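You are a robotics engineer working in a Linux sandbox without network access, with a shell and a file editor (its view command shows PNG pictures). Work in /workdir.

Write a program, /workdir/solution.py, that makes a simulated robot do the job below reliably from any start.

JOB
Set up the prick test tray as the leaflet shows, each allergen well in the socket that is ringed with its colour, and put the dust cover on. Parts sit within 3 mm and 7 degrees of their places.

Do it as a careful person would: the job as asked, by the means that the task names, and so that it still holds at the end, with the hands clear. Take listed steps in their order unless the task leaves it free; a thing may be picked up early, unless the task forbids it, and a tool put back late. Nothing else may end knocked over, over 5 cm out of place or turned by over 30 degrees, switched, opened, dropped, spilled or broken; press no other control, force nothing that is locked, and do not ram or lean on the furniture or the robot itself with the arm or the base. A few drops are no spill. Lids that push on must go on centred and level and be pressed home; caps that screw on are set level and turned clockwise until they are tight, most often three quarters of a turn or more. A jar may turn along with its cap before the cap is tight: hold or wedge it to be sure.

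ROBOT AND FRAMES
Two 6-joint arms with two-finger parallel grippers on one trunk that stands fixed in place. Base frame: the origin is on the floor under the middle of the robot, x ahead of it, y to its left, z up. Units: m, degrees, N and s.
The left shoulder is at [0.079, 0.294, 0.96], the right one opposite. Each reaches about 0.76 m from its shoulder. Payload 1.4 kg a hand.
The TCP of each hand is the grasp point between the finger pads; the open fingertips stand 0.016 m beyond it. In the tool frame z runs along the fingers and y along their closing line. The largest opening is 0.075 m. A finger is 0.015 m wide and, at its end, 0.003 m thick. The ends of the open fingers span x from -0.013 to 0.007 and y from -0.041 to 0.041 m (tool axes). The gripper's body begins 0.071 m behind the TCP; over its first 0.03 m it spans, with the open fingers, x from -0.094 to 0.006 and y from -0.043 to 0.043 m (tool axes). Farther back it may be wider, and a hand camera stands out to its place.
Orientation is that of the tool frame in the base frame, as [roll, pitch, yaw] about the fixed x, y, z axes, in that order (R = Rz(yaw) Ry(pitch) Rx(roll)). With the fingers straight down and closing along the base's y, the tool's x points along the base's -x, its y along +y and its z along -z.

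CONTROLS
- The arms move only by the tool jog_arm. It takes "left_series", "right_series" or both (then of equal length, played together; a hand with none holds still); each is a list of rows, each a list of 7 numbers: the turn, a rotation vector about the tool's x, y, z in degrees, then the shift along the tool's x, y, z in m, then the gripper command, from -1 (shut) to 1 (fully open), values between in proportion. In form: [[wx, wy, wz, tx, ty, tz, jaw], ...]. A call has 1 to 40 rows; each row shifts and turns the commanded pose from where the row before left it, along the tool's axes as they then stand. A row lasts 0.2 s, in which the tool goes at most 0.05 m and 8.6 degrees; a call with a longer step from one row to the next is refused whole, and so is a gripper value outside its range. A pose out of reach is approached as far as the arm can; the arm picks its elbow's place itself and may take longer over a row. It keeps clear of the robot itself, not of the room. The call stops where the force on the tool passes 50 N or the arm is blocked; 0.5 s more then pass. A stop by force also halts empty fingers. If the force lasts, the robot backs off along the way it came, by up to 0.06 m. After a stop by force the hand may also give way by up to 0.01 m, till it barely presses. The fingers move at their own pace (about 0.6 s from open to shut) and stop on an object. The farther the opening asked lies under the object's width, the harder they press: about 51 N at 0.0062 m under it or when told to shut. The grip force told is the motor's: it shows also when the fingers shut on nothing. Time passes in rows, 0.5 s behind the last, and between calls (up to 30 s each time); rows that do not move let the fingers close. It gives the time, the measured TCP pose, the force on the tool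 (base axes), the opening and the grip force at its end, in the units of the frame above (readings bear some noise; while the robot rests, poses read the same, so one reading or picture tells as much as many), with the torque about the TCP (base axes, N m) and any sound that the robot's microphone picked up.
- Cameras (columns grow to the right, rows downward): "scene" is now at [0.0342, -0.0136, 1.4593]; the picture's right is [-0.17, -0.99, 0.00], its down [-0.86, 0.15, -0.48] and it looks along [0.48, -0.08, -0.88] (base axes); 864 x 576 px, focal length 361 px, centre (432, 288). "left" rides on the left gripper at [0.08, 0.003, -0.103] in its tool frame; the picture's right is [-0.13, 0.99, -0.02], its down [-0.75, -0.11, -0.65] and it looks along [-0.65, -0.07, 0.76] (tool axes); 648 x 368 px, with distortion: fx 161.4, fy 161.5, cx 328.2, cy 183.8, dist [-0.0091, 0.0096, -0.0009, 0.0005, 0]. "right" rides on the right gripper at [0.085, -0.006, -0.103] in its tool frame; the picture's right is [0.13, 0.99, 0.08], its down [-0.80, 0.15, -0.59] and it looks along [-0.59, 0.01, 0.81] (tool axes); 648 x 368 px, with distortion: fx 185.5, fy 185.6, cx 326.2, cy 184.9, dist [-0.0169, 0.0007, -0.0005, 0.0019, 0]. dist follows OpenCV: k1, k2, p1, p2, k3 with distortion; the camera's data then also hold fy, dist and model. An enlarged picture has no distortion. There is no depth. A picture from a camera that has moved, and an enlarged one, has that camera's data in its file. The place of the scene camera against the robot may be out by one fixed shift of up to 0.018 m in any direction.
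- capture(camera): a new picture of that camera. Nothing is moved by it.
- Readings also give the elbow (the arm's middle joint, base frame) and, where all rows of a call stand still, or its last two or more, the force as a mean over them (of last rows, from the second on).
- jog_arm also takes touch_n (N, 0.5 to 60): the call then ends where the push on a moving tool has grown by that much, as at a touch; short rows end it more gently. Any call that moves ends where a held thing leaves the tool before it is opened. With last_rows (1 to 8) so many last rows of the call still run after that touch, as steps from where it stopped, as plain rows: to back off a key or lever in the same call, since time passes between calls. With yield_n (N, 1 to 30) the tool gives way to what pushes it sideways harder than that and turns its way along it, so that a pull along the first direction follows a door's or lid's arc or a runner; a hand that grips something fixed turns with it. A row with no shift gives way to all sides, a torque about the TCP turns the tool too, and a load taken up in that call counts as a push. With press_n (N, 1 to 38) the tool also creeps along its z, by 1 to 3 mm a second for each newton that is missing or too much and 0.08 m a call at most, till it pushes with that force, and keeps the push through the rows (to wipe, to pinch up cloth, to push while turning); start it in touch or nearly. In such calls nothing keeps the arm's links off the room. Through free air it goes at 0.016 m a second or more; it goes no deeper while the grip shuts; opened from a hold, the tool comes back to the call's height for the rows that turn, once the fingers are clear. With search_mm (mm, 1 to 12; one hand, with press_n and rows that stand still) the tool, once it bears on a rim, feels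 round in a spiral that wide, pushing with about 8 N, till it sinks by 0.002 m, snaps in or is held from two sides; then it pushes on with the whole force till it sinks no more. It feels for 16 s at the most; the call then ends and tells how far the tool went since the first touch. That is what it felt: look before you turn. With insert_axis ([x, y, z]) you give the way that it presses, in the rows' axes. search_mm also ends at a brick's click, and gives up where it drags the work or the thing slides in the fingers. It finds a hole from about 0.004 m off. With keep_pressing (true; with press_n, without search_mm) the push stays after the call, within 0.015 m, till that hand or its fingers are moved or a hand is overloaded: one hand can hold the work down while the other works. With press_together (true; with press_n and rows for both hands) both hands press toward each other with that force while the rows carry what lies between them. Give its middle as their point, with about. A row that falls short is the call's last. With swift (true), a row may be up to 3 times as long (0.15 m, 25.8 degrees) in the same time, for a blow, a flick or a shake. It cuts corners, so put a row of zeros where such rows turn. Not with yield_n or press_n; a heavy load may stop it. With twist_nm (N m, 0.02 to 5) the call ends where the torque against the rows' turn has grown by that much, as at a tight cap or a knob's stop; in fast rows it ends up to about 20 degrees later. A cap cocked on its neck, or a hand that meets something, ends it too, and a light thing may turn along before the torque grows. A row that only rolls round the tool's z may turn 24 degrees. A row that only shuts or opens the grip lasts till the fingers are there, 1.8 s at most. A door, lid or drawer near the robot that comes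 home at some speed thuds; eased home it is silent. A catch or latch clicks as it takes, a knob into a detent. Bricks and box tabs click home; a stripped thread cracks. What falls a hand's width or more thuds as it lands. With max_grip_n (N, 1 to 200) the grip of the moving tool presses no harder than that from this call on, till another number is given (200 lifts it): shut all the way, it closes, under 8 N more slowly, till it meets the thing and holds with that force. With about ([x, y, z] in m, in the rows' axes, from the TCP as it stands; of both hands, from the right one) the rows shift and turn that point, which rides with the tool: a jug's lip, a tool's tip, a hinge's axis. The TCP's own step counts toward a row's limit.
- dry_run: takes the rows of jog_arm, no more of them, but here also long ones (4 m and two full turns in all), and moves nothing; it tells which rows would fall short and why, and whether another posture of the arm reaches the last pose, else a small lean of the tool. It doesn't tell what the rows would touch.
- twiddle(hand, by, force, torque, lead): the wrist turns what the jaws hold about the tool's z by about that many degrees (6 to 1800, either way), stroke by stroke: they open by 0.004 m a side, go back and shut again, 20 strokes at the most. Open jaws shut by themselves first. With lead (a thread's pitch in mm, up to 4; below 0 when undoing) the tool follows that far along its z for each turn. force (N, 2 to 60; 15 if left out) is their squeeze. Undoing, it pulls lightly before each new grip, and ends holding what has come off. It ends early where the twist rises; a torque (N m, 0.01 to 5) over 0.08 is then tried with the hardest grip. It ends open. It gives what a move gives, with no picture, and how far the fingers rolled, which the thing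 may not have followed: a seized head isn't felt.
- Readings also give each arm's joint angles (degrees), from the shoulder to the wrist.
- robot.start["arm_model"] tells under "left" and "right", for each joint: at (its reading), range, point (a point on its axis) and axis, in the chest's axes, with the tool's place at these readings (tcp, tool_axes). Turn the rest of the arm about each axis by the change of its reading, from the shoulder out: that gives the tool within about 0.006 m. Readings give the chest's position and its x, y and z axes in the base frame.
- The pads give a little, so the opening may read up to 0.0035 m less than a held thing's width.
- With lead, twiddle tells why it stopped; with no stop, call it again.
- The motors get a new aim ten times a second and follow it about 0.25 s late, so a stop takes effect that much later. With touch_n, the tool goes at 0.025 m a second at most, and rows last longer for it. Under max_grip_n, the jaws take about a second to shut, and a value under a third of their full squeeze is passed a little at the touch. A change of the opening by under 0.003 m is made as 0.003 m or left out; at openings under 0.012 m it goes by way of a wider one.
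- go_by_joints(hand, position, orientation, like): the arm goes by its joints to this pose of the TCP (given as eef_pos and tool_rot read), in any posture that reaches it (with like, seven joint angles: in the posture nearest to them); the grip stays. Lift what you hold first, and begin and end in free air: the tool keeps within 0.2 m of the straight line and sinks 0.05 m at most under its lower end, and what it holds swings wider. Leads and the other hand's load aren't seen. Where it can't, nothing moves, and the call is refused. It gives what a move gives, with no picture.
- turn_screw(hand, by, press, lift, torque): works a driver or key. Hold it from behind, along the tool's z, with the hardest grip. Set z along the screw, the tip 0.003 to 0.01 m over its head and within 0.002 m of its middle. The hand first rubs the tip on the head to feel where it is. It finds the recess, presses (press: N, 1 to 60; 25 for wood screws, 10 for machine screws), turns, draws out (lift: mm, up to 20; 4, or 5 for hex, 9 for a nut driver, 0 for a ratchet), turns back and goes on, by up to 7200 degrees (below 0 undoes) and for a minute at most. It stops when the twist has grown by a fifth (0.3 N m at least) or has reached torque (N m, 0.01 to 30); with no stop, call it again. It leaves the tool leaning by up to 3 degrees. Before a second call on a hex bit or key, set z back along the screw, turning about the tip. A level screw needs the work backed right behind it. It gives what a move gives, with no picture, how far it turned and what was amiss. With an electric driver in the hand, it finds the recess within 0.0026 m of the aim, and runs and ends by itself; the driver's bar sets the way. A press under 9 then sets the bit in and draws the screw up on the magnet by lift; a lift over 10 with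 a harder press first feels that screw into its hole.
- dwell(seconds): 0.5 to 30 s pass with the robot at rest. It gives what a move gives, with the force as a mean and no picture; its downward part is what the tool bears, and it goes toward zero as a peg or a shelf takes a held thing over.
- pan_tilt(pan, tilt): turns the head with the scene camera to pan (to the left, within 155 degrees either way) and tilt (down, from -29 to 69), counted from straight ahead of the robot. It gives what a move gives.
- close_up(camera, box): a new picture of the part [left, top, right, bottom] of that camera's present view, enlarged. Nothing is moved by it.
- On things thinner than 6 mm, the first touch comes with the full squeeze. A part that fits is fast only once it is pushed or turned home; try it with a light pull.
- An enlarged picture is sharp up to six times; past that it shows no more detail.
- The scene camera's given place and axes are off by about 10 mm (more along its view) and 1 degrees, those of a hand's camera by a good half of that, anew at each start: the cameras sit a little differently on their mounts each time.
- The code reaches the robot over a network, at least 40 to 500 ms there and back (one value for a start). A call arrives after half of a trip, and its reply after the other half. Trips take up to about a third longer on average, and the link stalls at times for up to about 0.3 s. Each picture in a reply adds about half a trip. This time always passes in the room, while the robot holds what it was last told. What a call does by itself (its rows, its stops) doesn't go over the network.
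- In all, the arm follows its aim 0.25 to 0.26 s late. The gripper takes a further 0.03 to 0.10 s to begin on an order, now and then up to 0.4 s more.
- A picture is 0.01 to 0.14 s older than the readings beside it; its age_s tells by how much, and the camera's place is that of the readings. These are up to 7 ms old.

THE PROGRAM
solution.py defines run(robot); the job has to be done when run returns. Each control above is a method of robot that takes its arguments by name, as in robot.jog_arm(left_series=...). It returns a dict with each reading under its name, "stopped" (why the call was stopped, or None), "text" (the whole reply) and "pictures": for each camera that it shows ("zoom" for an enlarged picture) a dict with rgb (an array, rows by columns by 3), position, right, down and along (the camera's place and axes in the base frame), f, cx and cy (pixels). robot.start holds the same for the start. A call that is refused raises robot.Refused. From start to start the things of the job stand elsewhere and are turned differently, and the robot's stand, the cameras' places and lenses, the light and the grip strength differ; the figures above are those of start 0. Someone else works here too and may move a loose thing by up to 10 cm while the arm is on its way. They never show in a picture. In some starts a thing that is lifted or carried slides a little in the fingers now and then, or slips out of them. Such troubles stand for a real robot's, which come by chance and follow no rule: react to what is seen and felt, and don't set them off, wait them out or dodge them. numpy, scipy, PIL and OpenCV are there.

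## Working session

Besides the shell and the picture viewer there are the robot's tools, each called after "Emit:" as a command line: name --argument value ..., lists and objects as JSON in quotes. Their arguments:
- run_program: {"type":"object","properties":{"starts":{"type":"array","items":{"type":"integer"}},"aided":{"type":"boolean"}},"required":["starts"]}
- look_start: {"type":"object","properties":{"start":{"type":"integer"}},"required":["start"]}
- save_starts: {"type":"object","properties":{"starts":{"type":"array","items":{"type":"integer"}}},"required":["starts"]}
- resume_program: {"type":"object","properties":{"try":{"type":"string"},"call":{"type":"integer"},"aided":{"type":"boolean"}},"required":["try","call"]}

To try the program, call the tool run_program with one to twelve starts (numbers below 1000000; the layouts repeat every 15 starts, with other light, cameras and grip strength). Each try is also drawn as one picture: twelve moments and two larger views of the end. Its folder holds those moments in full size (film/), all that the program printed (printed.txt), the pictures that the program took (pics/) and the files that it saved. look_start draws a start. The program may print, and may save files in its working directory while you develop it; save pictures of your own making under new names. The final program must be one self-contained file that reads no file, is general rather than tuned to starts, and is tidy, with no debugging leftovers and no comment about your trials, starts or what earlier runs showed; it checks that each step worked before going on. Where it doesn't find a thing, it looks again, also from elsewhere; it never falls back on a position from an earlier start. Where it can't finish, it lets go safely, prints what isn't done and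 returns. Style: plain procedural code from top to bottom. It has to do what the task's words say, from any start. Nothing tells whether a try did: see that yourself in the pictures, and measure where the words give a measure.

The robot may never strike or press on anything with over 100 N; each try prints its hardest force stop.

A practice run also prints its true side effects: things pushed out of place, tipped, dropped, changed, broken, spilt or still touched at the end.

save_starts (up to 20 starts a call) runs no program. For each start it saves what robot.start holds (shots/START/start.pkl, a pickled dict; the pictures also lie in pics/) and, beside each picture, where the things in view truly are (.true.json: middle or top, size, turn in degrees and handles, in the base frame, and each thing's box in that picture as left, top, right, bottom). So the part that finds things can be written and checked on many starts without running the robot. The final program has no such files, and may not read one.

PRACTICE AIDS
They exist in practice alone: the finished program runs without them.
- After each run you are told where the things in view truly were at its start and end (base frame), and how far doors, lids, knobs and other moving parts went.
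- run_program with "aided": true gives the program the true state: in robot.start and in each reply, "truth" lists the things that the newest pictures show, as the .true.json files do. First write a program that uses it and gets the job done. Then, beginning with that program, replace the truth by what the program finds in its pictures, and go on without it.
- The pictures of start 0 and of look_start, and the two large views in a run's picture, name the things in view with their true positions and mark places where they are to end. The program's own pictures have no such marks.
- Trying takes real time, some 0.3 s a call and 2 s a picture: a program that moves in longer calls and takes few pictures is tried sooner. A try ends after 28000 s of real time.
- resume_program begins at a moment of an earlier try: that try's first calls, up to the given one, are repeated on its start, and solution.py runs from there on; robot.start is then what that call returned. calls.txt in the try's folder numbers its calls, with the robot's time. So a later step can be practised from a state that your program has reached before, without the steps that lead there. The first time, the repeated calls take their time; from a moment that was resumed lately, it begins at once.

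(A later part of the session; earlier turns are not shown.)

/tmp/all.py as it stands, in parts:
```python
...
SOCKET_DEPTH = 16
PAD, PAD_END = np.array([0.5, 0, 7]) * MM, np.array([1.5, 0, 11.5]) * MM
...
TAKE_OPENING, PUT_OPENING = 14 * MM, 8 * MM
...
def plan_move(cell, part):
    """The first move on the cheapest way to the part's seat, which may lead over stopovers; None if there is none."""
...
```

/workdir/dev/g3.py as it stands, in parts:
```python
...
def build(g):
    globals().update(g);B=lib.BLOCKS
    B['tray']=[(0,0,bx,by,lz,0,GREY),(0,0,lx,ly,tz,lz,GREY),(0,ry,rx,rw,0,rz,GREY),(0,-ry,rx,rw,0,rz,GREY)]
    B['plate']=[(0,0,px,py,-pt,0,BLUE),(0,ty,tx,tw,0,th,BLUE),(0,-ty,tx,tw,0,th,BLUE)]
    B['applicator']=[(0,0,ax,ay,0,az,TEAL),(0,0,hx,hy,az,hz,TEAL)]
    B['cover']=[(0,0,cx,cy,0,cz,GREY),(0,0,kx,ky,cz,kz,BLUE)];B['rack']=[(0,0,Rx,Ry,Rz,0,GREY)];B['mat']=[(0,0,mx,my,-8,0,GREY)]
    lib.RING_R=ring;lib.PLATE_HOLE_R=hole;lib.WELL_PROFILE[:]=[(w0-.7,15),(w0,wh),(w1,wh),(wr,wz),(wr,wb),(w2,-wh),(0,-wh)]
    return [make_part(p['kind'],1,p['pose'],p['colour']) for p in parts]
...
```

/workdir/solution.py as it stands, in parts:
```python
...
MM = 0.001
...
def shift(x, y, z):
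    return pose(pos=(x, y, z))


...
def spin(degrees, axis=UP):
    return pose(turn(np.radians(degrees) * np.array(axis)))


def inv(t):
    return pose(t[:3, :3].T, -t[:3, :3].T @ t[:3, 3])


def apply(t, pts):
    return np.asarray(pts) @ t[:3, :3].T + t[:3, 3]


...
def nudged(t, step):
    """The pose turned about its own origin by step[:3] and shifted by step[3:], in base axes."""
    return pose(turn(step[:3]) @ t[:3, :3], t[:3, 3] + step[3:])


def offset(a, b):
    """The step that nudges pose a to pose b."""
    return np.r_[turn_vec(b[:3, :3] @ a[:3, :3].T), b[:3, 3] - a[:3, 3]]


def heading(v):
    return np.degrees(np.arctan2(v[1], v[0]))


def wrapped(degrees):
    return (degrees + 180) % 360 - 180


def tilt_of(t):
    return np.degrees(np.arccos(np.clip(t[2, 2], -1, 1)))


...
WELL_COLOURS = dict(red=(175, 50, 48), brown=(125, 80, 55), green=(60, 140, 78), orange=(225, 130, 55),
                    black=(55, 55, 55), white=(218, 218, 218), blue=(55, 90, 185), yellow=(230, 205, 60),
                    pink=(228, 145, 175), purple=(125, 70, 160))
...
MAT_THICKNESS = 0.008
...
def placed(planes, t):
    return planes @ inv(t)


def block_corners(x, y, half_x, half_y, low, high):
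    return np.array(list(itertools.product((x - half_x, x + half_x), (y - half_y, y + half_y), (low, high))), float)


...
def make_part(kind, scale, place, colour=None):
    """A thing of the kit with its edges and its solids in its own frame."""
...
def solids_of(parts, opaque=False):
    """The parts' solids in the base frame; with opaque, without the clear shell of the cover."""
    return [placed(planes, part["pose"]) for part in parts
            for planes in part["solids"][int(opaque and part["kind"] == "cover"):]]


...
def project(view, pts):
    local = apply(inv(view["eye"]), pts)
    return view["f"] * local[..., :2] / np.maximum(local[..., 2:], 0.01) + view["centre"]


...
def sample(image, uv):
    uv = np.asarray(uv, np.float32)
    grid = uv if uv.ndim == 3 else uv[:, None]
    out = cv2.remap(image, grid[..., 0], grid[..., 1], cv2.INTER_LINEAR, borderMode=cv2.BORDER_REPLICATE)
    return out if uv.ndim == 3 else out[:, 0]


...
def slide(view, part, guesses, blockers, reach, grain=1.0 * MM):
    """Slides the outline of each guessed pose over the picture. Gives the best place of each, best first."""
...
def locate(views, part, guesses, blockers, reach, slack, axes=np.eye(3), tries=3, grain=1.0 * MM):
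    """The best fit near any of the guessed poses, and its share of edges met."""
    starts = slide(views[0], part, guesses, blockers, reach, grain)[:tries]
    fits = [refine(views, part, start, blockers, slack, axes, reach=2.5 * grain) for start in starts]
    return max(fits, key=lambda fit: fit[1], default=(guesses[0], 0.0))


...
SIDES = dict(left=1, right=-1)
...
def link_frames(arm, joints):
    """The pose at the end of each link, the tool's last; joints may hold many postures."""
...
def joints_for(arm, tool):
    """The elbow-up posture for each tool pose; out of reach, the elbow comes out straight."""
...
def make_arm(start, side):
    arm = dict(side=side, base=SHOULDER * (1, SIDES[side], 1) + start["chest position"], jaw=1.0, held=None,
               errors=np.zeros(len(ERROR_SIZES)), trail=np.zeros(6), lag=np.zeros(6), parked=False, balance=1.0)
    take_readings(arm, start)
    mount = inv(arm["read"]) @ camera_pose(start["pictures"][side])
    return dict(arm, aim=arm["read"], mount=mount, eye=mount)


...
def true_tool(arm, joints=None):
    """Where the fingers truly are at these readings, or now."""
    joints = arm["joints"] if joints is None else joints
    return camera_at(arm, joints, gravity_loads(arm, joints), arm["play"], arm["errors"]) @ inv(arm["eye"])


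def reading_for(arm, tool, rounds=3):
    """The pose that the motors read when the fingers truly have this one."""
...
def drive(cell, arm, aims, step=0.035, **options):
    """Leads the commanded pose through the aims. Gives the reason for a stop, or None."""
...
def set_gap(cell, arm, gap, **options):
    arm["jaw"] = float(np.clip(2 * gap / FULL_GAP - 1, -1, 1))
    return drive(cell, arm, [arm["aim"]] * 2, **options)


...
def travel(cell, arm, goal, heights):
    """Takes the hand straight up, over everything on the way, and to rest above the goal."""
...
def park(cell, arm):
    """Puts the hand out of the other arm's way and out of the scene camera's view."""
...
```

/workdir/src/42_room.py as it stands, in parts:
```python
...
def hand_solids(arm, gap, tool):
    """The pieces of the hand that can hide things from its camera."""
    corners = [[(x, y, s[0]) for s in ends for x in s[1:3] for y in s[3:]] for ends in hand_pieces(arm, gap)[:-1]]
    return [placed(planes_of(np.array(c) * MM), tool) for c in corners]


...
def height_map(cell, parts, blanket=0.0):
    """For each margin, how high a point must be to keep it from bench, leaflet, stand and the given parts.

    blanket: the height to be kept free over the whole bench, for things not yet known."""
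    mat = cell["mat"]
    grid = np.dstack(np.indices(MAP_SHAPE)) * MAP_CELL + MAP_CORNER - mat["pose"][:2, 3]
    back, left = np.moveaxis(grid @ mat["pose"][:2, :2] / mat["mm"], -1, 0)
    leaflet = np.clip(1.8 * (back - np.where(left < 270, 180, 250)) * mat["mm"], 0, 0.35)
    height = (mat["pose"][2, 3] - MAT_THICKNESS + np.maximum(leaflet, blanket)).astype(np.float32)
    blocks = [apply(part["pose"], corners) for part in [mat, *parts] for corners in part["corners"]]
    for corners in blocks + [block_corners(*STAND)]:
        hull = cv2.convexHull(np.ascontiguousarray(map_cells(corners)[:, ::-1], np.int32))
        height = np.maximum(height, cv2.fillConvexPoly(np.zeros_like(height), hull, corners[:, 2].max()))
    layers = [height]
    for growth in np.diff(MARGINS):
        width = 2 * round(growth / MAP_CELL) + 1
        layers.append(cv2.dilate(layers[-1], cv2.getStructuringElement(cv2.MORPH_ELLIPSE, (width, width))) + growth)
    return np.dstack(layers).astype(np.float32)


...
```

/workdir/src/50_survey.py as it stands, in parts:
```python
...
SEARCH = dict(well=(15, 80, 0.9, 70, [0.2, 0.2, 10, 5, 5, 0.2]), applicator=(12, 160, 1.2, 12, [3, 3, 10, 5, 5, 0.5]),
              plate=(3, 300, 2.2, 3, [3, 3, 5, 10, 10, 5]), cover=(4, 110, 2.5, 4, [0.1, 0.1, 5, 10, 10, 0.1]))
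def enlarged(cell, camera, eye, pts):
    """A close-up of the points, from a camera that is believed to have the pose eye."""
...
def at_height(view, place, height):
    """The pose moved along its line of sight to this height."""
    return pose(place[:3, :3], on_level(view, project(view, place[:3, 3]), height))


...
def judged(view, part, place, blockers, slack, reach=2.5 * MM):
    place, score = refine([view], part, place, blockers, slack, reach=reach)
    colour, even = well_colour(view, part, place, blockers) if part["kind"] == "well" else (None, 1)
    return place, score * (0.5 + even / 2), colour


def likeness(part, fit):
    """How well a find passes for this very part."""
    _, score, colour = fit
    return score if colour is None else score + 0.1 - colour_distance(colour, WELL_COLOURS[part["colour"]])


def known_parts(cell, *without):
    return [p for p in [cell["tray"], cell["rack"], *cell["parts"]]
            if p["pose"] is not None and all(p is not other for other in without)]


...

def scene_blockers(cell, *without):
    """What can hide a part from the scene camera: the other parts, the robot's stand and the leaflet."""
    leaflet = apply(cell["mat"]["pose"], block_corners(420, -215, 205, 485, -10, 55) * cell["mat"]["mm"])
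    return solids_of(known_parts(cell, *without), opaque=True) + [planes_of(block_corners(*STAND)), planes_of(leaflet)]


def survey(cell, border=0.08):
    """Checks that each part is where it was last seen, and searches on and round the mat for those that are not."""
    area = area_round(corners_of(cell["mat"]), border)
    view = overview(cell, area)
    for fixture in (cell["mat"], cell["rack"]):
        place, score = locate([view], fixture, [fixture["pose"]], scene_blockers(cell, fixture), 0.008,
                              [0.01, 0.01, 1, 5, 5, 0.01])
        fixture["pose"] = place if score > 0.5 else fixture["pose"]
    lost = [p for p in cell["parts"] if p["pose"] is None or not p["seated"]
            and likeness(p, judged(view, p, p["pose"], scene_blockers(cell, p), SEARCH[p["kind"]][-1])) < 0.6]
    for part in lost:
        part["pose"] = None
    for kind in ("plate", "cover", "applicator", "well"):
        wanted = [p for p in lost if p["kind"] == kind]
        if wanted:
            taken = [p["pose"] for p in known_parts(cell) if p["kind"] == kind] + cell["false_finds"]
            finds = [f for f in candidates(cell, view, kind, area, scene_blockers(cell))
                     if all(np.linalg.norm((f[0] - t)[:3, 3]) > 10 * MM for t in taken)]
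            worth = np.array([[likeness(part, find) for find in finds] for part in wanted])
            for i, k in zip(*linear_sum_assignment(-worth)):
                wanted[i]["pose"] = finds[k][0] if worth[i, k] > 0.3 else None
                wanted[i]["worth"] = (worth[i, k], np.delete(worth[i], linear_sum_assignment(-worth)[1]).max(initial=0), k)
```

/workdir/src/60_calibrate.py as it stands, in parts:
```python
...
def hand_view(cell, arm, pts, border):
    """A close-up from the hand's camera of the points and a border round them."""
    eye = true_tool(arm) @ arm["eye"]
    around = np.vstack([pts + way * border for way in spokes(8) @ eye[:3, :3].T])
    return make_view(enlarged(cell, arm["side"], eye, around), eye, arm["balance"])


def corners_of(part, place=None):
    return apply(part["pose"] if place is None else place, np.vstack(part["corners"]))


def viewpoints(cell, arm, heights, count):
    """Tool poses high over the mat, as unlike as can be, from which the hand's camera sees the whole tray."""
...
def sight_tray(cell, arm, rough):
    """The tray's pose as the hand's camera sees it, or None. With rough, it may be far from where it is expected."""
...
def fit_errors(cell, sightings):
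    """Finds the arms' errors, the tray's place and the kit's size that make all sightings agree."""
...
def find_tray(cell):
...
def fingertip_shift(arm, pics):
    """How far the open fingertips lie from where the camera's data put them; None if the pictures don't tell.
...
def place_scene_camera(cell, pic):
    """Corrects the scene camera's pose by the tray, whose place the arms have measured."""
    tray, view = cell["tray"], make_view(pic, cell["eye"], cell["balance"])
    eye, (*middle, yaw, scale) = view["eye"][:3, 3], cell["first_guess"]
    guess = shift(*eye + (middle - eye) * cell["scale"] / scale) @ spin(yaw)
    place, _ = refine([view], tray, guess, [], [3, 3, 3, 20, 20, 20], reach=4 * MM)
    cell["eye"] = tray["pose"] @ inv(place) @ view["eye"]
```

```bash
cd /workdir && cat dev/exp2.py; ls runs/009_start0 runs/012_start1; python3 -c "
import cv2,glob
for f in sorted(glob.glob('runs/012_start1/pics/*.png'))[:16]: print(f[-14:],cv2.imread(f).shape,end='; ')"; head -30 runs/012_start1/calls.txt | cut -c1-150; nproc
```

```text
import pickle
def run(robot):
    log=[]
    side='left';ch=arm_chain(robot.start,side)
    robot.go_by_joints(hand='right',position=[0.27,-0.42,1.0],orientation=[180,0,180])
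    robot.go_by_joints(hand=side,position=[0.33,0.25,.95],orientation=[180,0,180]); cmd=[pose(tool_rot(0,0),[0.33,0.25,.95])]
    t=pose(tool_rot(-30,28),[.50,0.02,.85]);q0=inverse(ch,t,ch['at'])
    robot.jog_arm(left_series=rows_between(cmd[0],t,0));cmd[0]=t
    def goq(qs,tag):
        rows=[]
        for q in qs:
            t=forward(ch,q)[0];rows+=rows_between(cmd[0],t,0);cmd[0]=t
        r=robot.jog_arm(left_series=rows)
        log.append(dict(tag=tag,q=np.array(q),T=read_pose(r,side),qm=read_joints(r,side),F=r['left_force']))
    for sg,n in((1,16),(-1,32),(1,16)):
        for i in range(n):
            q0=q0+np.radians(.08)*sg*np.array([1,1,-1,1,1,1]);goq([q0,q0],'all')
    rng=np.random.default_rng(0)
    for mode in('plain','dither','slow'):
        for i in range(14):
            q=q0+np.radians(rng.uniform(-1.5,1.5,6))
            d=np.radians([.5,.7,-.7,.8,.8,.8])
            if mode=='plain': goq([q,q],mode)
            if mode=='dither': goq([q+d*a for a in(1,1,-.85,-.85,.7,.7,-.55,-.55,.4,.4,-.3,-.3,.2,.2,-.1,0)],mode)
            if mode=='slow': goq([q+d*a for a in(1.5,1.5,1.2,.9,.7,.5,.3,.2,.1,0,0)],mode)
    pickle.dump(dict(log=log,ch=ch),open('log.pkl','wb'))
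    robot.pan_tilt(pan=120,tilt=0)
runs/009_start0:
calls.txt
film
film.png
log.pkl
pics
printed.txt
solution.py

runs/012_start1:
calls.txt
film
film.png
log.pkl
pics
printed.txt
solution.py
s/000_left.png (368, 648, 3); /000_right.png (368, 648, 3); /000_scene.png (576, 864, 3); /004_scene.png (576, 864, 3); s/005_zoom.png (576, 864, 3); s/006_zoom.png (576, 864, 3); s/007_zoom.png (576, 864, 3); s/008_zoom.png (576, 864, 3); s/009_zoom.png (576, 864, 3); s/010_zoom.png (576, 864, 3); s/011_zoom.png (576, 864, 3); s/012_zoom.png (576, 864, 3); s/013_zoom.png (576, 864, 3); s/017_zoom.png (372, 648, 3); s/019_zoom.png (372, 648, 3); s/021_zoom.png (372, 648, 3); 1 1.4 s go_by_joints
2 2.9 s go_by_joints
3 4.0 s pan_tilt
4 4.1 s capture
5 4.8 s close_up
6 5.1 s close_up
7 5.2 s close_up
8 5.3 s close_up
9 5.5 s close_up
10 5.7 s close_up
11 5.8 s close_up
12 5.9 s close_up
13 6.1 s close_up
14 7.6 s jog_arm
15 11.6 s jog_arm
16 11.7 s close_up
17 13.6 s jog_arm
18 13.7 s close_up
19 15.1 s jog_arm
20 15.2 s close_up
21 16.4 s jog_arm
22 16.5 s close_up
23 17.6 s jog_arm
24 19.8 s jog_arm
25 19.9 s close_up
26 22.5 s jog_arm
27 22.6 s close_up
28 25.3 s jog_arm
29 25.4 s close_up
30 27.6 s jog_arm
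2
```

```bash
cd /workdir && cat > src/80_handle.py <<'EOF'


# ---------------------------------------------------------------- taking and putting

# For each kind: how high over its place the hand lines up, and how far it reaches into its seat, in millimetres.
HOVER = dict(well=45, plate=45, applicator=45, cover=68)
ENTRY = dict(well=SOCKET_DEPTH, plate=14.7, applicator=22, cover=8.8)
GRIP = dict(well=30, plate=200, applicator=30, cover=200)
RUN_UP = np.radians([0.7, 0.7, 0.7, 1.2, 1.2, 1.2])


def descent(arm, tool, height):
    """The commanded joint angles that take the fingers straight down to the pose, ever more slowly."""
    levels = height * np.linspace(1, 0, 4 + int(np.sqrt(abs(height) / MM))) ** 2
    return joints_for(arm, reading_for(arm, np.array([shift(0, 0, z) @ tool for z in levels]))) + arm["lag"]


def lower(cell, arm, tool, **options):
    line = descent(arm, tool, true_tool(arm)[2, 3] - tool[2, 3])
    return drive(cell, arm, link_frames(arm, line[1:])[-1], **options)


def lift(cell, arm, height):
    return drive(cell, arm, [shift(0, 0, height * share ** 2) @ arm["aim"] for share in np.linspace(0.2, 1, 7)])


def approach(cell, arm, tool, height, tolerance):
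    """Comes down on the pose from that height till the fingers stop within the tolerance. Gives their miss.

    Friction holds each joint back by the same angle whenever it comes from the same side, so each joint
    gets a run-up, and its lag on one approach is added to its command on the next."""
    for _ in range(4):
        line = descent(arm, tool, height)
        side = np.where(line[-1] - line[0] > -0.003, RUN_UP, -RUN_UP)
        run_up = line[0] - np.outer((0, 1, 1, 0.6, 0.3, 0.1), side)
        if drive(cell, arm, link_frames(arm, np.vstack([run_up, line]))[-1], 0.015):
            return np.inf
        miss = (true_tool(arm) - tool)[:3, 3]
        arm["lag"] = joints_for(arm, arm["aim"]) - arm["joints"]
        if np.linalg.norm(miss * (1, 1, 0.6)) < tolerance:
            break
    return np.linalg.norm(miss)


def hand_blockers(cell, arm, *without):
    return hand_solids(arm, arm["gap"], true_tool(arm)) + solids_of(known_parts(cell, *without), opaque=True)


def assembly(cell):
    """The tray and what sits in it, as one shape."""
    tray = cell["tray"]
    edges, solids = [tray["edges"]], list(tray["solids"])
    for part in [p for p in cell["parts"] if p["seated"] and p["kind"] != "cover"]:
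        local, rows = inv(tray["pose"]) @ part["pose"], part["edges"].copy()
        rows[:, :12] = (rows[:, :12].reshape(-1, 3) @ local[:3, :3].T).reshape(-1, 12)
        rows[:, :3] += local[:3, 3]
        edges.append(rows)
        solids += [placed(planes, local) for planes in part["solids"]]
    return dict(tray, edges=np.vstack(edges), solids=solids)


def tray_drift(cell, view, blockers):
    """The small move from the tray's known pose to where this view shows it, or None."""
    base = assembly(cell)
    place, score = locate([view], base, [base["pose"]], blockers, 0.008, [0.15, 0.15, 0.4, 3, 3, 1.5])
    return place @ inv(base["pose"]) if score > 0.3 else None


def sight_resting(cell, arm, part, place):
    """The pose of a resting part as the hand's camera sees it, or None if it isn't there."""
    view = hand_view(cell, arm, corners_of(part, place), 0.02)
    blockers = hand_blockers(cell, arm, part)
    standing = part["kind"] == "well" and tilt_of(place) < 45
    step = np.radians(SEARCH[part["kind"]][0] / 2)
    guesses = [nudged(place, np.r_[0, 0, k * step, 0, 0, 0]) for k in ([0] if standing else range(-2, 3))]
    slack = [1, 1, 0.1 if standing else 10, 8, 8, 1]
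    fits = [judged(view, part, at_height(view, start, place[2, 3]), blockers, slack)
            for start in slide(view, part, guesses, blockers, 0.02)[:3]]
    best = max(fits, key=lambda fit: likeness(part, fit), default=None)
    return best[0] if best and likeness(part, best) > 0.25 else None


def sight_hold(cell, arm, target):
    """Measures in one close-up how the part lies in the fingers and how the tray lies. Gives the tray's drift."""
    part, tool = arm["held"], true_tool(arm)
    view = hand_view(cell, arm, np.vstack([corners_of(part, t) for t in (tool @ arm["hold"], target)]), 0.02)
    hand = hand_solids(arm, arm["gap"], tool)
    guesses = [tool @ shift(*PAD) @ spin(a, (0, 1, 0)) @ shift(*-PAD) @ arm["hold"] for a in (0, -5, 5)]
    place, score = locate([view], part, guesses, hand_blockers(cell, arm, part), 0.008, [3, 8, 3, 4, 1.5, 4], tool[:3, :3])
    arm["hold"] = inv(tool) @ place
    return tray_drift(cell, view, hand + solids_of([dict(part, pose=place)], opaque=True))


def sight_seated(cell, arm, part, target):
    """The pose of a part that was just put in the tray."""
    view = hand_view(cell, arm, corners_of(part, target), 0.03)
    hand = hand_solids(arm, arm["gap"], true_tool(arm))
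    drift = tray_drift(cell, view, hand + solids_of([dict(part, pose=target)], opaque=True))
    place, score = locate([view], part, [drift @ target], hand_blockers(cell, arm, part), 0.008, [3, 3, 3, 1, 1, 5])
    return inv(drift) @ place


def take(cell, part, move):
    """Looks at the part from close by and picks it up. Says whether it is in the hand."""
    arm, grasp, hover = move["arm"], move["grasp"], HOVER[part["kind"]] * MM
    for other in cell["arms"].values():
        if other is not arm:
            park(cell, other)
    set_gap(cell, arm, grasp["width"] + TAKE_OPENING)
    above = shift(0, 0, hover) @ move["source"] @ grasp["tool"]
    travel(cell, arm, shift(0, 0, 0.02) @ above, height_map(cell, known_parts(cell), 0.045))
    approach(cell, arm, above, 0.025, np.inf)
    part["pose"] = place = sight_resting(cell, arm, part, move["source"])
    if place is None:
        return False
    approach(cell, arm, place @ grasp["tool"], hover, 1.2 * MM)
    hold = inv(true_tool(arm)) @ place
    set_gap(cell, arm, 0, max_grip_n=GRIP[part["kind"]])
    if not -3.5 * MM < arm["gap"] - grasp["width"] < 2 * MM:
        set_gap(cell, arm, grasp["width"] + TAKE_OPENING)
        lift(cell, arm, hover)
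        return False
    hold[1, 3] = inv(grasp["tool"])[1, 3]
    arm.update(held=part, hold=hold)
    part["pose"] = None
    lift(cell, arm, hover)
    return True


def put(cell, part, move):
    arm, target, kind = move["arm"], move["target"], part["kind"]
    hover, entry = HOVER[kind] * MM, ENTRY[kind] * part["mm"] * move["final"] + 3.5 * MM
    above = shift(0, 0, hover) @ target @ inv(arm["hold"])
    travel(cell, arm, shift(0, 0, 0.02) @ above, height_map(cell, known_parts(cell), 0.045))
    approach(cell, arm, above, 0.025, np.inf)
    drift = sight_hold(cell, arm, target)
    for _ in range(4):
        goal = (drift if move["final"] else np.eye(4)) @ target
        approach(cell, arm, shift(0, 0, entry) @ goal @ inv(arm["hold"]), hover - entry, 0.6 * MM)
        drift = sight_hold(cell, arm, target)
        goal = (drift if move["final"] else np.eye(4)) @ target
        miss = corners_of(part, true_tool(arm) @ arm["hold"]) - corners_of(part, goal)
        if np.linalg.norm(miss[:, :2], axis=1).max() < 1.2 * MM:
            break
    lower(cell, arm, goal @ inv(arm["hold"]))
    sight_hold(cell, arm, target)
    arm["held"] = None
    set_gap(cell, arm, move["grasp"]["width"] + PUT_OPENING)
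    lift(cell, arm, hover)
    part["pose"] = sight_seated(cell, arm, part, target) if move["final"] else move["rest"]
    part["seated"] = move["final"]
EOF
cat >> src/60_calibrate.py <<'EOF'


def calibrate(cell):
    """Measures the errors of both arms and all cameras by looking at the tray from many sides."""
    tray_pic = enlarged(cell, "scene", cell["eye"], corners_of(cell["tray"]))
    sightings = {side: [] for side in SIDES}
    for side, arm in cell["arms"].items():
        heights, pics, shifts = height_map(cell, [], 0.105), [], []
        for tool in viewpoints(cell, arm, heights, 9):
            travel(cell, arm, tool, heights)
            sighting = sight_tray(cell, arm, len(sightings[side]) < 3)
            if sighting:
                sightings[side].append(sighting)
                fit_errors(cell, sightings)
            if len(shifts) < 2 or np.linalg.norm(shifts[-1] - shifts[-2]) > 0.7 * MM:
                pics.append(enlarged(cell, side, arm["mount"], block_corners(0.007, 0, 0.012, 0.052, 0, 0.016)))
                found = fingertip_shift(arm, pics)
                shifts += [] if found is None else [found]
        if len(sightings[side]) < 5 or not shifts:
            raise RuntimeError(f"the {side} arm could not be measured")
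        arm["eye"] = shift(*-shifts[-1]) @ arm["mount"]
        park(cell, arm)
    place_scene_camera(cell, tray_pic)
EOF
cat > src/90_run.py <<'EOF'


# ---------------------------------------------------------------- the job

def run(robot):
    cell = dict(robot=robot, lenses=robot.start["pictures"], parts=[], false_finds=[], leaflet=180,
                arms={side: make_arm(robot.start, side) for side in SIDES})
    for arm in cell["arms"].values():
        park(cell, arm)
    find_tray(cell)
    calibrate(cell)
    cell["parts"] = [make_part("well", cell["scale"], None, colour) for colour in cell["tray"]["colour"]]
    cell["parts"] += [make_part(kind, cell["scale"], None) for kind in ["plate"] + ["applicator"] * 5 + ["cover"]]
    for part in cell["parts"]:
        for _ in range(5):
            if part["pose"] is None:
                survey(cell)
            move = plan_move(cell, part)
            if take(cell, part, move):
                put(cell, part, move)
            if part["seated"]:
                break
    for arm in cell["arms"].values():
        park(cell, arm)
EOF
python3 - <<'EOF'
import re
p='/workdir/src/50_survey.py';s=open(p).read()
s=s.replace('''                wanted[i]["worth"] = (worth[i, k], np.delete(worth[i], linear_sum_assignment(-worth)[1]).max(initial=0), k)
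''','')
s=s.replace('block_corners(420, -215, 205, 485, -10, 55) * cell["mat"]["mm"])','block_corners(cell["leaflet"] + 208, -215, 200, 485, -10, 55) * cell["mat"]["mm"])')
s=s.replace('''def scene_blockers(''','''def leaflet_foot(view, mat):
    """How far behind the mat's middle the leaflet rises from the bench: the first long edge beyond the mat."""
    back, left = np.meshgrid(np.arange(178, 225, 0.5), np.arange(-150, 180, 5), indexing="ij")
    bench = np.dstack([back * mat["mm"], left * mat["mm"], np.full_like(back, -MAT_THICKNESS)])
    light = np.log(sample(view["rgb"], project(view, apply(mat["pose"], bench))).sum(2) + 1)
    steps = np.abs(np.median(light[2:] - light[:-2], axis=1))
    return back[1 + np.argmax(np.r_[steps, 1] > 0.025), 0]


def scene_blockers(''')
s=s.replace('''    lost = [p for p in cell["parts"] if p["pose"] is None''','''    cell["leaflet"] = leaflet_foot(view, cell["mat"])
    lost = [p for p in cell["parts"] if p["pose"] is None''')
open(p,'w').write(s)
p='/workdir/src/42_room.py';s=open(p).read()
s=s.replace('np.where(left < 270, 180, 250)','np.where(left < 270, cell["leaflet"], 250)')
open(p,'w').write(s)
EOF
cat > dev/hooks.py <<'EOF'


# ======== development hooks
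import pickle, time, traceback, copy
_L = dict(calls=[], snaps=[], lines=[], n=0)
np.set_printoptions(precision=1, suppress=True, linewidth=220)
def _note(*a):
    _L['lines'].append('%4d ' % _L['n'] + ' '.join(('%.2f' % x) if isinstance(x, (float, np.floating)) else str(x) for x in a))
def _strip(r):
    r = dict(r); r['pictures'] = {k: {a: b for a, b in p.items() if a != 'rgb'} for k, p in (r.get('pictures') or {}).items()}
    return r
class _Proxy:
    def __init__(s, robot): s._r = robot; s.start = robot.start; s.Refused = robot.Refused
    def __getattr__(s, name):
        def f(**k):
            _L['n'] += 1
            try: r = getattr(s._r, name)(**k)
            except s.Refused as e:
                _L['calls'].append((name, k, None)); _note('REFUSED', name, str(e)[:200]); raise
            _L['calls'].append((name, k, _strip(r)))
            if r.get('stopped'): _note('STOP', str(r['stopped'])[:150])
            for ln in r['text'].split('\n'):
                if any(w in ln.lower() for w in ('sound', 'thud', 'click')): _note('SOUND', ln[:150])
            return r
        return f
def _o(a, b):
    d = offset(a, b); return np.r_[d[3:] * 1000, np.degrees(d[:3])]
def _tp(T):
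    y = T[:3, 1]; psi = heading(y) - 90; f = spin(psi)[:3, 0]
    return '%d/%d' % (wrapped(psi), round(np.degrees(np.arctan2(T[:3, 2] @ f, -T[2, 2]))))
def _nm(p): return (p['colour'] if p['kind'] == 'well' else p['kind'])
def _wrap(name, before=None, after=None, snap=False):
    if name not in globals(): return
    f = globals()[name]
    def g(*a, **k):
        if snap and not _L.get('replay'):
            c = a[0]; keep = c.pop('robot'), c.pop('lenses')
            b = [dict(x, heights=None) if isinstance(x, dict) and 'heights' in x else x for x in a]
            _L['snaps'].append((_L['n'], name, __import__('zlib').compress(pickle.dumps((b, k)), 1))); c['robot'], c['lenses'] = keep
        ctx = before(*a, **k) if before else None
        t = time.process_time(); r = f(*a, **k); _L['dt'] = time.process_time() - t
        if after:
            try: after(r, ctx, *a, **k)
            except Exception as e: _note('hook', name, repr(e))
        return r
    globals()[name] = g
_S = []
def _F(arm):
    for n, k, r in _L['calls'][::-1]:
        if r and arm['side'] + '_force' in r: return np.array(r[arm['side'] + '_force'])
def _sc():
    d = {}
    for k, s in _S: d[k] = max(d.get(k, 0), s)
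    return ' '.join('%s=%.2f' % (k[:4], s) for k, s in d.items())
_wrap('refine', after=lambda r, c, views, part, *a, **k: _S.append((part['kind'], r[1])))
_clear = lambda *a, **k: _S.clear()
_wrap('calibrate', after=lambda r, c, cell: _note('cal scale', cell['scale'], cell['tray']['pose'][:3, 3] * 1000, cell['tray']['colour'] == list(WELL_COLOURS), [(a['mount'] - a['eye'])[:3, 3] * 1000 for a in cell['arms'].values()]))
_wrap('survey', snap=True, before=lambda cell, *a, **k: [p['pose'] for p in cell['parts']], after=lambda r, c, cell, *a, **k: _note('survey', _L['dt'], [(_nm(p)[:4], None if p['pose'] is None else str((p['pose'][:3, 3] * 1000).round()) + 't%d' % round(tilt_of(p['pose']))) for p, o in zip(cell['parts'], c) if p['pose'] is not o or o is None]))
_wrap('plan_move', snap=True, after=lambda m, c, cell, p, *a, **k: _note('==', _nm(p), 'NOPLAN' if m is None else '%s cost %.1f %s>%s w%d %s' % (m['arm']['side'], m['cost'], _tp(m['source'] @ m['grasp']['tool']), _tp(m['target'] @ m['grasp']['tool']), m['grasp']['width'] * 1000, '' if m['final'] else 'stopover t%d' % round(tilt_of(m['target']))), _L['dt']))
_wrap('approach', before=lambda *a, **k: _L['n'], after=lambda r, n, cell, arm, tool, *a, **k: _note('  approach x%d' % (_L['n'] - n), _o(tool, true_tool(arm)), 'F', _F(arm)))
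_wrap('lower', after=lambda r, n, cell, arm, tool, *a, **k: _note('  lower', _o(tool, true_tool(arm)), 'F', _F(arm)))
_wrap('lift', before=lambda cell, arm, *a, **k: true_tool(arm), after=lambda r, t, cell, arm, *a, **k: _note('  lift', _o(t, true_tool(arm)), 'gap', arm['gap'] * 1000))
_wrap('set_gap', after=lambda r, n, cell, arm, gap, **k: gap == 0 and _note('  grip', arm['gap'] * 1000, 'F', _F(arm)))
_wrap('sight_resting', snap=True, before=_clear, after=lambda r, c, cell, arm, part, place, *a: _note('  resting', _sc(), None if r is None else _o(place, r)))
_wrap('sight_hold', snap=True, before=lambda cell, arm, *a: (_S.clear(), arm['hold'])[1], after=lambda r, h, cell, arm, target, *a: _note('  hold', _sc(), 'dhold', _o(h, arm['hold']), 'drift', None if r is None else _o(target, r @ target), 'miss', _o((np.eye(4) if r is None else r) @ target, true_tool(arm) @ arm['hold'])))
_wrap('sight_seated', snap=True, before=_clear, after=lambda r, c, cell, arm, part, target, *a: _note('  seated', _sc(), None if r is None else _o(target, r)))
_wrap('take', snap=True); _wrap('put', snap=True)
_run = run
def run(robot):
    t = time.time()
    try: _run(_Proxy(robot))
    except Exception: _note(traceback.format_exc()); print(traceback.format_exc()[-400:])
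    open('log.txt', 'w').write('\n'.join(_L['lines']) + '\n')
    pickle.dump(dict(_L, start=_strip(robot.start)), open('log.pkl', 'wb'))
    print('calls', _L['n'], 'real', round(time.time() - t), 'cpu', round(time.process_time()))
EOF
cat > dev/build.sh <<'EOF'
cd /workdir; if [ "$1" = final ]; then cat src/*.py > solution.py; else cat src/*.py dev/hooks.py "$@" > solution.py; fi; python3 -m py_compile solution.py && wc -l solution.py
EOF
sh dev/build.sh
```

```text
1386 solution.py
```

Emit:
run_program --starts '[2,3,8]' --aided true

```text
start 2: the program ran to its end; ended at 1451 s after 581 calls; force stops 0; side effects: pt cover is still touched; picture: runs/013_start2/film.png
truly, at the start (base frame, m): allergen well middle [0.26, 0.299, 0.765], turned 144.0 degrees; allergen well middle [0.368, 0.259, 0.773], turned -112.0 degrees; allergen well middle [0.49, 0.202, 0.773], turned 15.0 degrees; allergen well middle [0.564, 0.076, 0.773], turned 172.0 degrees; allergen well middle [0.425, 0.262, 0.773], turned 37.0 degrees; allergen well middle [0.543, 0.175, 0.773], turned 13.0 degrees; allergen well middle [0.269, -0.073, 0.773], turned -18.0 degrees; allergen well middle [0.533, 0.258, 0.773], turned 173.0 degrees; allergen well middle [0.3, 0.287, 0.773], turned -138.0 degrees; allergen well middle [0.343, 0.138, 0.773], turned 25.0 degrees; guide plate middle [0.352, 0.01, 0.78], turned 91.0 degrees; twin applicator middle [0.347, -0.145, 0.782], turned 177.0 degrees; twin applicator middle [0.382, -0.147, 0.782], turned 177.0 degrees; twin applicator middle [0.418, -0.149, 0.782], turned 177.0 degrees; twin applicator middle [0.453, -0.15, 0.782], turned -1.0 degrees; twin applicator middle [0.489, -0.152, 0.782], turned 177.0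 degrees
truly, at the end (base frame, m): allergen well middle [0.507, 0.072, 0.779], turned 148.0 degrees; allergen well middle [0.506, 0.036, 0.779], turned 154.0 degrees; allergen well middle [0.505, 0.001, 0.779], turned -51.0 degrees; allergen well middle [0.502, -0.035, 0.779], turned 94.0 degrees; allergen well middle [0.501, -0.071, 0.779], turned -63.0 degrees; allergen well middle [0.468, 0.073, 0.779], turned -48.0 degrees; allergen well middle [0.466, 0.038, 0.779], turned -171.0 degrees; allergen well middle [0.465, 0.003, 0.779], turned 139.0 degrees; allergen well middle [0.454, -0.04, 0.785], turned 113.0 degrees; allergen well middle [0.461, -0.069, 0.779], turned 118.0 degrees; guide plate middle [0.485, 0.003, 0.805], turned 88.0 degrees; twin applicator middle [0.346, -0.146, 0.782], turned 177.0 degrees; twin applicator middle [0.48, -0.068, 0.805], turned 86.0 degrees; twin applicator middle [0.487, 0.037, 0.8], turned 87.0 degrees; twin applicator middle [0.487, 0.002, 0.8], turned -92.0 degrees; twin applicator middle [0.486, -0.032, 0.806], turned 76.0 degrees
ime(); r = f(*a, **k); _L['dt'] = time.process_time() - t
                                 ~^^^^^^^^^
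  File "solution.py", line 1274, in put
    goal = (drift if move["final"] else np.eye(4)) @ target
           ~~~~~~~~~~~~~~~~~~~~~~~~~~~~~~~~~~~~~~~~^~~~~~~~
ValueError: matmul: Input operand 0 does not have enough dimensions (has 0, gufunc core with signature (n?,k),(k,m?)->(n?,m?) requires 1)

calls 581 real 1594 cpu 50

start 3: the program ran to its end; ended at 1776 s after 638 calls; force stops 0; side effects: none; picture: runs/013_start3/film.png
truly, at the start (base frame, m): allergen well middle [0.312, 0.325, 0.748], turned -96.0 degrees; allergen well middle [0.579, 0.049, 0.756], turned -89.0 degrees; allergen well middle [0.281, 0.185, 0.748], turned -68.0 degrees; allergen well middle [0.55, 0.206, 0.756], turned 2.0 degrees; allergen well middle [0.265, -0.08, 0.748], turned -37.0 degrees; allergen well middle [0.289, 0.282, 0.748], turned 68.0 degrees; allergen well middle [0.281, 0.121, 0.748], turned -118.0 degrees; allergen well middle [0.304, 0.097, 0.756], turned 153.0 degrees; allergen well middle [0.331, 0.186, 0.756], turned 43.0 degrees; allergen well middle [0.369, 0.208, 0.756], turned 115.0 degrees; guide plate middle [0.366, 0.039, 0.762], turned 70.0 degrees; twin applicator middle [0.364, -0.115, 0.765], turned 175.0 degrees; twin applicator middle [0.397, -0.119, 0.765], turned 175.0 degrees; twin applicator middle [0.431, -0.122, 0.765], turned 175.0 degrees; twin applicator middle [0.464, -0.125, 0.765], turned 175.0 degrees; twin applicator middle [0.498, -0.128, 0.765], turned 173.0 degrees
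truly, at the end (base frame, m): allergen well middle [0.525, 0.084, 0.761], turned 1.0 degrees; allergen well middle [0.522, 0.05, 0.761], turned 176.0 degrees; allergen well middle [0.519, 0.017, 0.761], turned -66.0 degrees; allergen well middle [0.516, -0.017, 0.761], turned -96.0 degrees; allergen well middle [0.513, -0.051, 0.761], turned -96.0 degrees; allergen well middle [0.488, 0.087, 0.761], turned 153.0 degrees; allergen well middle [0.485, 0.053, 0.761], turned 163.0 degrees; allergen well middle [0.481, 0.02, 0.762], turned 161.0 degrees; allergen well middle [0.479, -0.014, 0.761], turned 80.0 degrees; allergen well middle [0.476, -0.047, 0.761], turned -17.0 degrees; guide plate middle [0.501, 0.018, 0.779], turned 85.0 degrees; twin applicator middle [0.364, -0.117, 0.765], turned 174.0 degrees; twin applicator middle [0.495, -0.015, 0.785], turned -98.0 degrees; twin applicator middle [0.503, 0.052, 0.781], turned 83.0 degrees; twin applicator middle [0.506, 0.0, 0.78], turned 151.0 degrees; twin applicator middle [0.496, -0.049, 0.781], turned 87.0 degrees
calls 638 real 1933 cpu 53

start 8: the program ran to its end; ended at 743 s after 302 calls; force stops 0; side effects: pt purple is still touched; picture: runs/013_start8/film.png
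truly, at the start (base frame, m): allergen well middle [0.265, 0.182, 0.751], turned 51.0 degrees; allergen well middle [0.472, 0.443, 0.759], turned 24.0 degrees; allergen well middle [0.254, 0.417, 0.759], turned 105.0 degrees; allergen well middle [0.481, 0.337, 0.759], turned 54.0 degrees; allergen well middle [0.284, 0.112, 0.751], turned -86.0 degrees; allergen well middle [0.408, 0.343, 0.759], turned 105.0 degrees; allergen well middle [0.355, 0.358, 0.759], turned -39.0 degrees; allergen well middle [0.256, 0.308, 0.759], turned 0.0 degrees; allergen well middle [0.449, 0.385, 0.759], turned 59.0 degrees; allergen well middle [0.27, 0.267, 0.759], turned 19.0 degrees; guide plate middle [0.36, 0.181, 0.766], turned -77.0 degrees; twin applicator middle [0.417, 0.025, 0.768], turned -165.0 degrees; twin applicator middle [0.452, 0.034, 0.768], turned -165.0 degrees; twin applicator middle [0.486, 0.043, 0.768], turned -165.0 degrees; twin applicator middle [0.52, 0.053, 0.768], turned -165.0 degrees; twin applicator middle [0.555, 0.062, 0.768], turned -165.0 degrees
truly, at the end (base frame, m): allergen well middle [0.504, 0.287, 0.772], turned 19.0 degrees; allergen well middle [0.513, 0.253, 0.77], turned -43.0 degrees; allergen well middle [0.523, 0.212, 0.765], turned -1.0 degrees; allergen well middle [0.532, 0.177, 0.765], turned 42.0 degrees; allergen well middle [0.539, 0.146, 0.775], turned -32.0 degrees; allergen well middle [0.467, 0.271, 0.765], turned 163.0 degrees; allergen well middle [0.475, 0.237, 0.765], turned -135.0 degrees; allergen well middle [0.484, 0.202, 0.765], turned -180.0 degrees; allergen well middle [0.492, 0.174, 0.77], turned -8.0 degrees; allergen well middle [0.504, 0.13, 0.782], turned -45.0 degrees; guide plate middle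 [0.36, 0.181, 0.766], turned -77.0 degrees; twin applicator middle [0.417, 0.025, 0.768], turned -165.0 degrees; twin applicator middle [0.452, 0.034, 0.768], turned -165.0 degrees; twin applicator middle [0.486, 0.043, 0.768], turned -165.0 degrees; twin applicator middle [0.52, 0.053, 0.768], turned -165.0 degrees; twin applicator middle [0.555, 0.062, 0.768], turned -165.0 degrees
ime(); r = f(*a, **k); _L['dt'] = time.process_time() - t
                                 ~^^^^^^^^^
  File "solution.py", line 1277, in put
    goal = (drift if move["final"] else np.eye(4)) @ target
           ~~~~~~~~~~~~~~~~~~~~~~~~~~~~~~~~~~~~~~~~^~~~~~~~
ValueError: matmul: Input operand 0 does not have enough dimensions (has 0, gufunc core with signature (n?,k),(k,m?)->(n?,m?) requires 1)

calls 302 real 803 cpu 43
```

```bash
cd /workdir; sed -n 1,32p runs/013_start3/log.txt | cut -c1-200; grep -n "== plate" -A38 runs/013_start3/log.txt | cut -c5-200
```

```text
  51 cal scale 0.94 [499.1  15.  762.3] True [array([-1.2, -1. , -7. ]), array([-3.9,  2.6,  2.1])]
  57 survey 20.68 [('red', '[312. 323. 751.]t0'), ('brow', '[577.  46. 759.]t0'), ('gree', '[281. 182. 751.]t0'), ('oran', '[550. 204. 759.]t0'), ('blac', '[264. -83. 751.]t0'), ('whit', '[289. 280. 7
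  57 == red left cost 4.1 -12/0>84/0 w18  0.11
  60   approach x1 [ 1.3 -0.4  2.5  0.3 -0.2 -0. ] F [ 0.6 -0.4  0.3]
  61   resting well=0.78 [-0.8  0.5  0.7  0.4  0.5 -0. ]
  62   approach x1 [ 0.  -1.   0.2 -0.2 -0.1 -0.1] F [ 0.1 -0.7  1.6]
  63   grip 17.80 F [ 0.7 -0.1  1. ]
  64   lift [-2.  -0.1 39.6  0.   0.1 -0. ] gap 17.80
  66   approach x1 [ 0.1  1.2 -1.3  0.2  0.   0. ] F [-2.7  0.7  0. ]
  67   hold well=0.73 tray=0.86 dhold [-0.4  0.1 -2.8 -0.4 -0.6 -0. ] drift [ 0.2  0.9  0.5 -0.   0.  -0. ] miss [-0.2  0.8 46.1  0.8  0.3  0.1]
  70   approach x3 [ 0.1  0.1  0.6 -0.1  0.2 -0.2] F [-0.5 -0.2  0. ]
  71   hold well=0.82 tray=0.81 dhold [ 0.3 -0.  -0.3  0.2 -0.  -0. ] drift [-0.6 -0.4  0.3 -0.   0.  -0.2] miss [ 0.9  1.1 19.6 -0.1 -0.   0. ]
  75   approach x4 [ 0.   0.2 -0.5 -0.  -0.1 -0.1] F [-0.6  0.7  0.5]
  76   hold well=0.74 tray=0.79 dhold [ 0.5  0.2 -0.5 -0.5  0.2 -0. ] drift [ 0.4  1.   1.  -0.   0.   0. ] miss [-1.3 -1.6 17.8 -0.2  0.4 -0.3]
  79   approach x3 [ 0.2  0.   0.3  0.2 -0.1  0.1] F [-0.2 -0.2  0. ]
  80   hold well=0.76 tray=0.81 dhold [-0.4 -0.2  0.4  0.7 -0.2  0. ] drift [-0.4  0.4  0.6 -0.   0.  -0.1] miss [ 1.4  1.1 18.7  0.2 -0.8  0.3]
  84   approach x4 [-0.5  0.3 -1.9  0.   0.1  0.1] F [-0.3 -0.1  0.4]
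  85   hold well=0.75 tray=0.81 dhold [ 0.  0. -0.  0. -0.  0.] drift [-0.4  0.4 -0.  -0.   0.  -0.1] miss [-0.6  0.3 17.3  0.1  0.1 -0. ]
  86   lower [ 0.4 -1.   1.9 -0.3  0.2 -0.2] F [-0.7  0.3  0.6]
  87   hold well=0.75 tray=0.80 dhold [ 0.4 -0.2 -0.4  0.5  0.1  0. ] drift [-0.1  0.1  0.6 -0.  -0.  -0.1] miss [ 0.3 -1.3  1.8 -0.5 -0.2 -0.2]
  89   lift [-0.9  1.  36.7  0.1  0.3  0. ] gap 26.60
  90   seated tray=0.85 well=0.77 [ 0.3 -0.5  0.9 -0.2  0.   0. ]
  90 == brown left cost 3.2 0/30>-96/30 w18  0.12
  93   approach x1 [ 0.6  0.5 -0.3 -0.2 -0.1 -0.1] F [0.5 0.1 0.5]
  94   resting well=0.77 [ 1.3  1.   1.3  0.   0.1 -0. ]
  95   approach x1 [-0.3  0.5 -1.   0.5  0.3  0.1] F [-1.2  0.5  0.6]
  96   grip 17.80 F [-0.5  0.2  0. ]
  97   lift [-2.7  1.7 35.7  0.4  0.7  0.1] gap 17.80
  99   approach x1 [ 0.2 -0.4  1.1 -0.2  0.2 -0.3] F [-0.3  0.2  0.8]
 100   hold well=0.81 tray=0.81 dhold [ 0.6  0.1 -3.  -0.3 -0.5  0.2] drift [ 1.  -1.   0.6 -0.  -0.  -0. ] miss [-0.6  2.6 47.7 -0.7 -0.1 -0.2]
 104   approach x4 [-0.4  0.1 -1.5 -0.2  0.1  0.1] F [-1.3  0.4  0.3]
 105   hold well=0.80 tray=0.75 dhold [-0.6 -0.1  0.5 -0.  -0.4  0. ] drift [ 1.6  0.1  1.1 -0.1 -0.1  0.1] miss [-1.2 -1.7 16.4 -0.5  0.2 -0. ]
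 358 == plate left cost 1.4 -20/10>-5/10 w5  0.09
 361   approach x1 [-0.6 -0.5  0.1  0.   0.  -0.2] F [-1.2 -0.5  0.3]
 362   resting plat=0.92 [ 0.1 -0.5 -0.1 -0.   0.  -0.2]
 364   approach x2 [ 0.3  1.  -0.2 -0.   0.1  0.2] F [ 0.2 -0.1  0.3]
 365   grip 4.80 F [-0.2  0.   1. ]
 366   lift [-3.8  3.1 37.1  0.5  1.   0.1] gap 4.80
 368   approach x1 [-1.6  2.4 -2.9  0.5  0.5 -0.1] F [-0.1 -0.3 -0.3]
 369   hold plat=0.93 tray=0.85 dhold [-1.  -0.1 -0.6  0.2 -0.  -0.3] drift [ 0.  -1.8  1.  -0.  -0.  -0.2] miss [-1.1  4.2 41.2  0.3  0.5  0.3]
 373   approach x4 [-0.3 -0.4  0.1  0.1  0.3  0.1] F [-0.4  0.6 -0.4]
 374   hold plat=0.92 tray=0.84 dhold [ 0.   0.   0.1 -0.1  0.   0. ] drift [ 1.2  0.4  0.6  0.  -0.   0. ] miss [-1.3 -2.6 17.5  0.1  0.2 -0.1]
 378   approach x4 [ 0.6 -0.3  2.5 -0.1 -0.5  0.1] F [1.1 0.1 0. ]
 379   hold plat=0.93 tray=0.86 dhold [ 0.1  0.  -0.  -0.   0.   0. ] drift [ 0.3 -1.4  1.4 -0.  -0.  -0.1] miss [ 1.6  1.5 19.2 -0.1 -0.5  0.3]
 383   approach x4 [ 1.2 -0.3  1.4 -0.1 -0.1  0.1] F [ 0.  -0.7 -1.7]
 384   hold plat=0.92 tray=0.86 dhold [ 0.1  0.   0.  -0.   0.   0. ] drift [ 0.7  0.1  0.5  0.  -0.  -0.1] miss [ 1.  -1.8 19.6 -0.  -0.1  0. ]
 387   approach x3 [-0.4 -0.2  0.1  0.  -0.2 -0. ] F [-0.4 -0.8 -0.4]
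 388   hold plat=0.92 tray=0.84 dhold [ 0.1 -0.   0.1 -0.  -0.   0.1] drift [ 0.8 -1.4  1.4 -0.  -0.  -0. ] miss [-0.6  1.3 16.3  0.1 -0.2 -0.2]
 389   lower [ 0.4  0.5  0.5 -0.1  0.4 -0.1] F [ 0.   0.1 -0.8]
 390   hold plat=0.92 tray=0.76 dhold [-0.  0.  0.  0. -0.  0.] drift [ 0.3 -1.5  0.4 -0.3 -0.1 -0.2] miss [0.6 0.6 1.7 0.1 0.5 0. ]
 392   lift [-0.4  0.1 38.7  0.1  0.3 -0. ] gap 12.70
 393   seated tray=0.77 plat=0.90 [0.4 0.7 0.7 0.3 0.  0.1]
 393 == applicator left cost 2.4 -95/20>-5/20 w4  0.10
 396   approach x1 [ 0.7 -4.2  3.9 -0.6  0.2 -0.1] F [-1.2 -0.4 -0.1]
 397   resting appl=0.75 [ 1.7 -2.8 -0.1 -0.1 -0.3  0.1]
 398   approach x1 [-0.  -0.7  0.9 -0.3  0.2 -0.2] F [ 0.2 -0.2  0. ]
 399   grip 8.40 F [0.1 1.  0.3]
 401   lift [-0.8  1.3 36.2  0.4  0.3  0. ] gap 18.50
 401 == applicator left cost 4.2 -95/20>-5/20 w4  0.11
 404   approach x1 [-0.2  0.3 -0.3  0.  -0.3  0.2] F [ 0.3 -0.2  0.1]
 405   resting appl=0.73 [-0.5 -0.3  0.4 -0.1 -0.6  0. ]
 406   approach x1 [-0.2  0.3  0.6  0.3  0.3 -0.1] F [-0.9  0.8  0.3]
 407   grip 8.40 F [ 0.8 -0.4  0.1]
 409   lift [-2.   2.7 37.   0.6  0.5 -0. ] gap 18.50
 409 == applicator left cost 3.1 -95/30>-5/30 w4  0.13
 412   approach x1 [-0.6  1.5 -1.7 -0.2 -0.1  0.2] F [ 0.  -0.5  0.8]
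 413   resting appl=0.82 [-1.5 -0.5  0.3 -0.1 -0.1 -0.3]
 415   approach x2 [ 0.9  0.2 -0.9  0.  -0.   0.2] F [ 0.2 -0.1 -0.3]
 416   grip 8.40 F [ 0.3 -0.6  0.9]
 418   lift [-2.1  2.8 36.6  0.7  0.6 -0. ] gap 18.50
 418 == applicator left cost 2.4 -95/20>-5/20 w4  0.14
```

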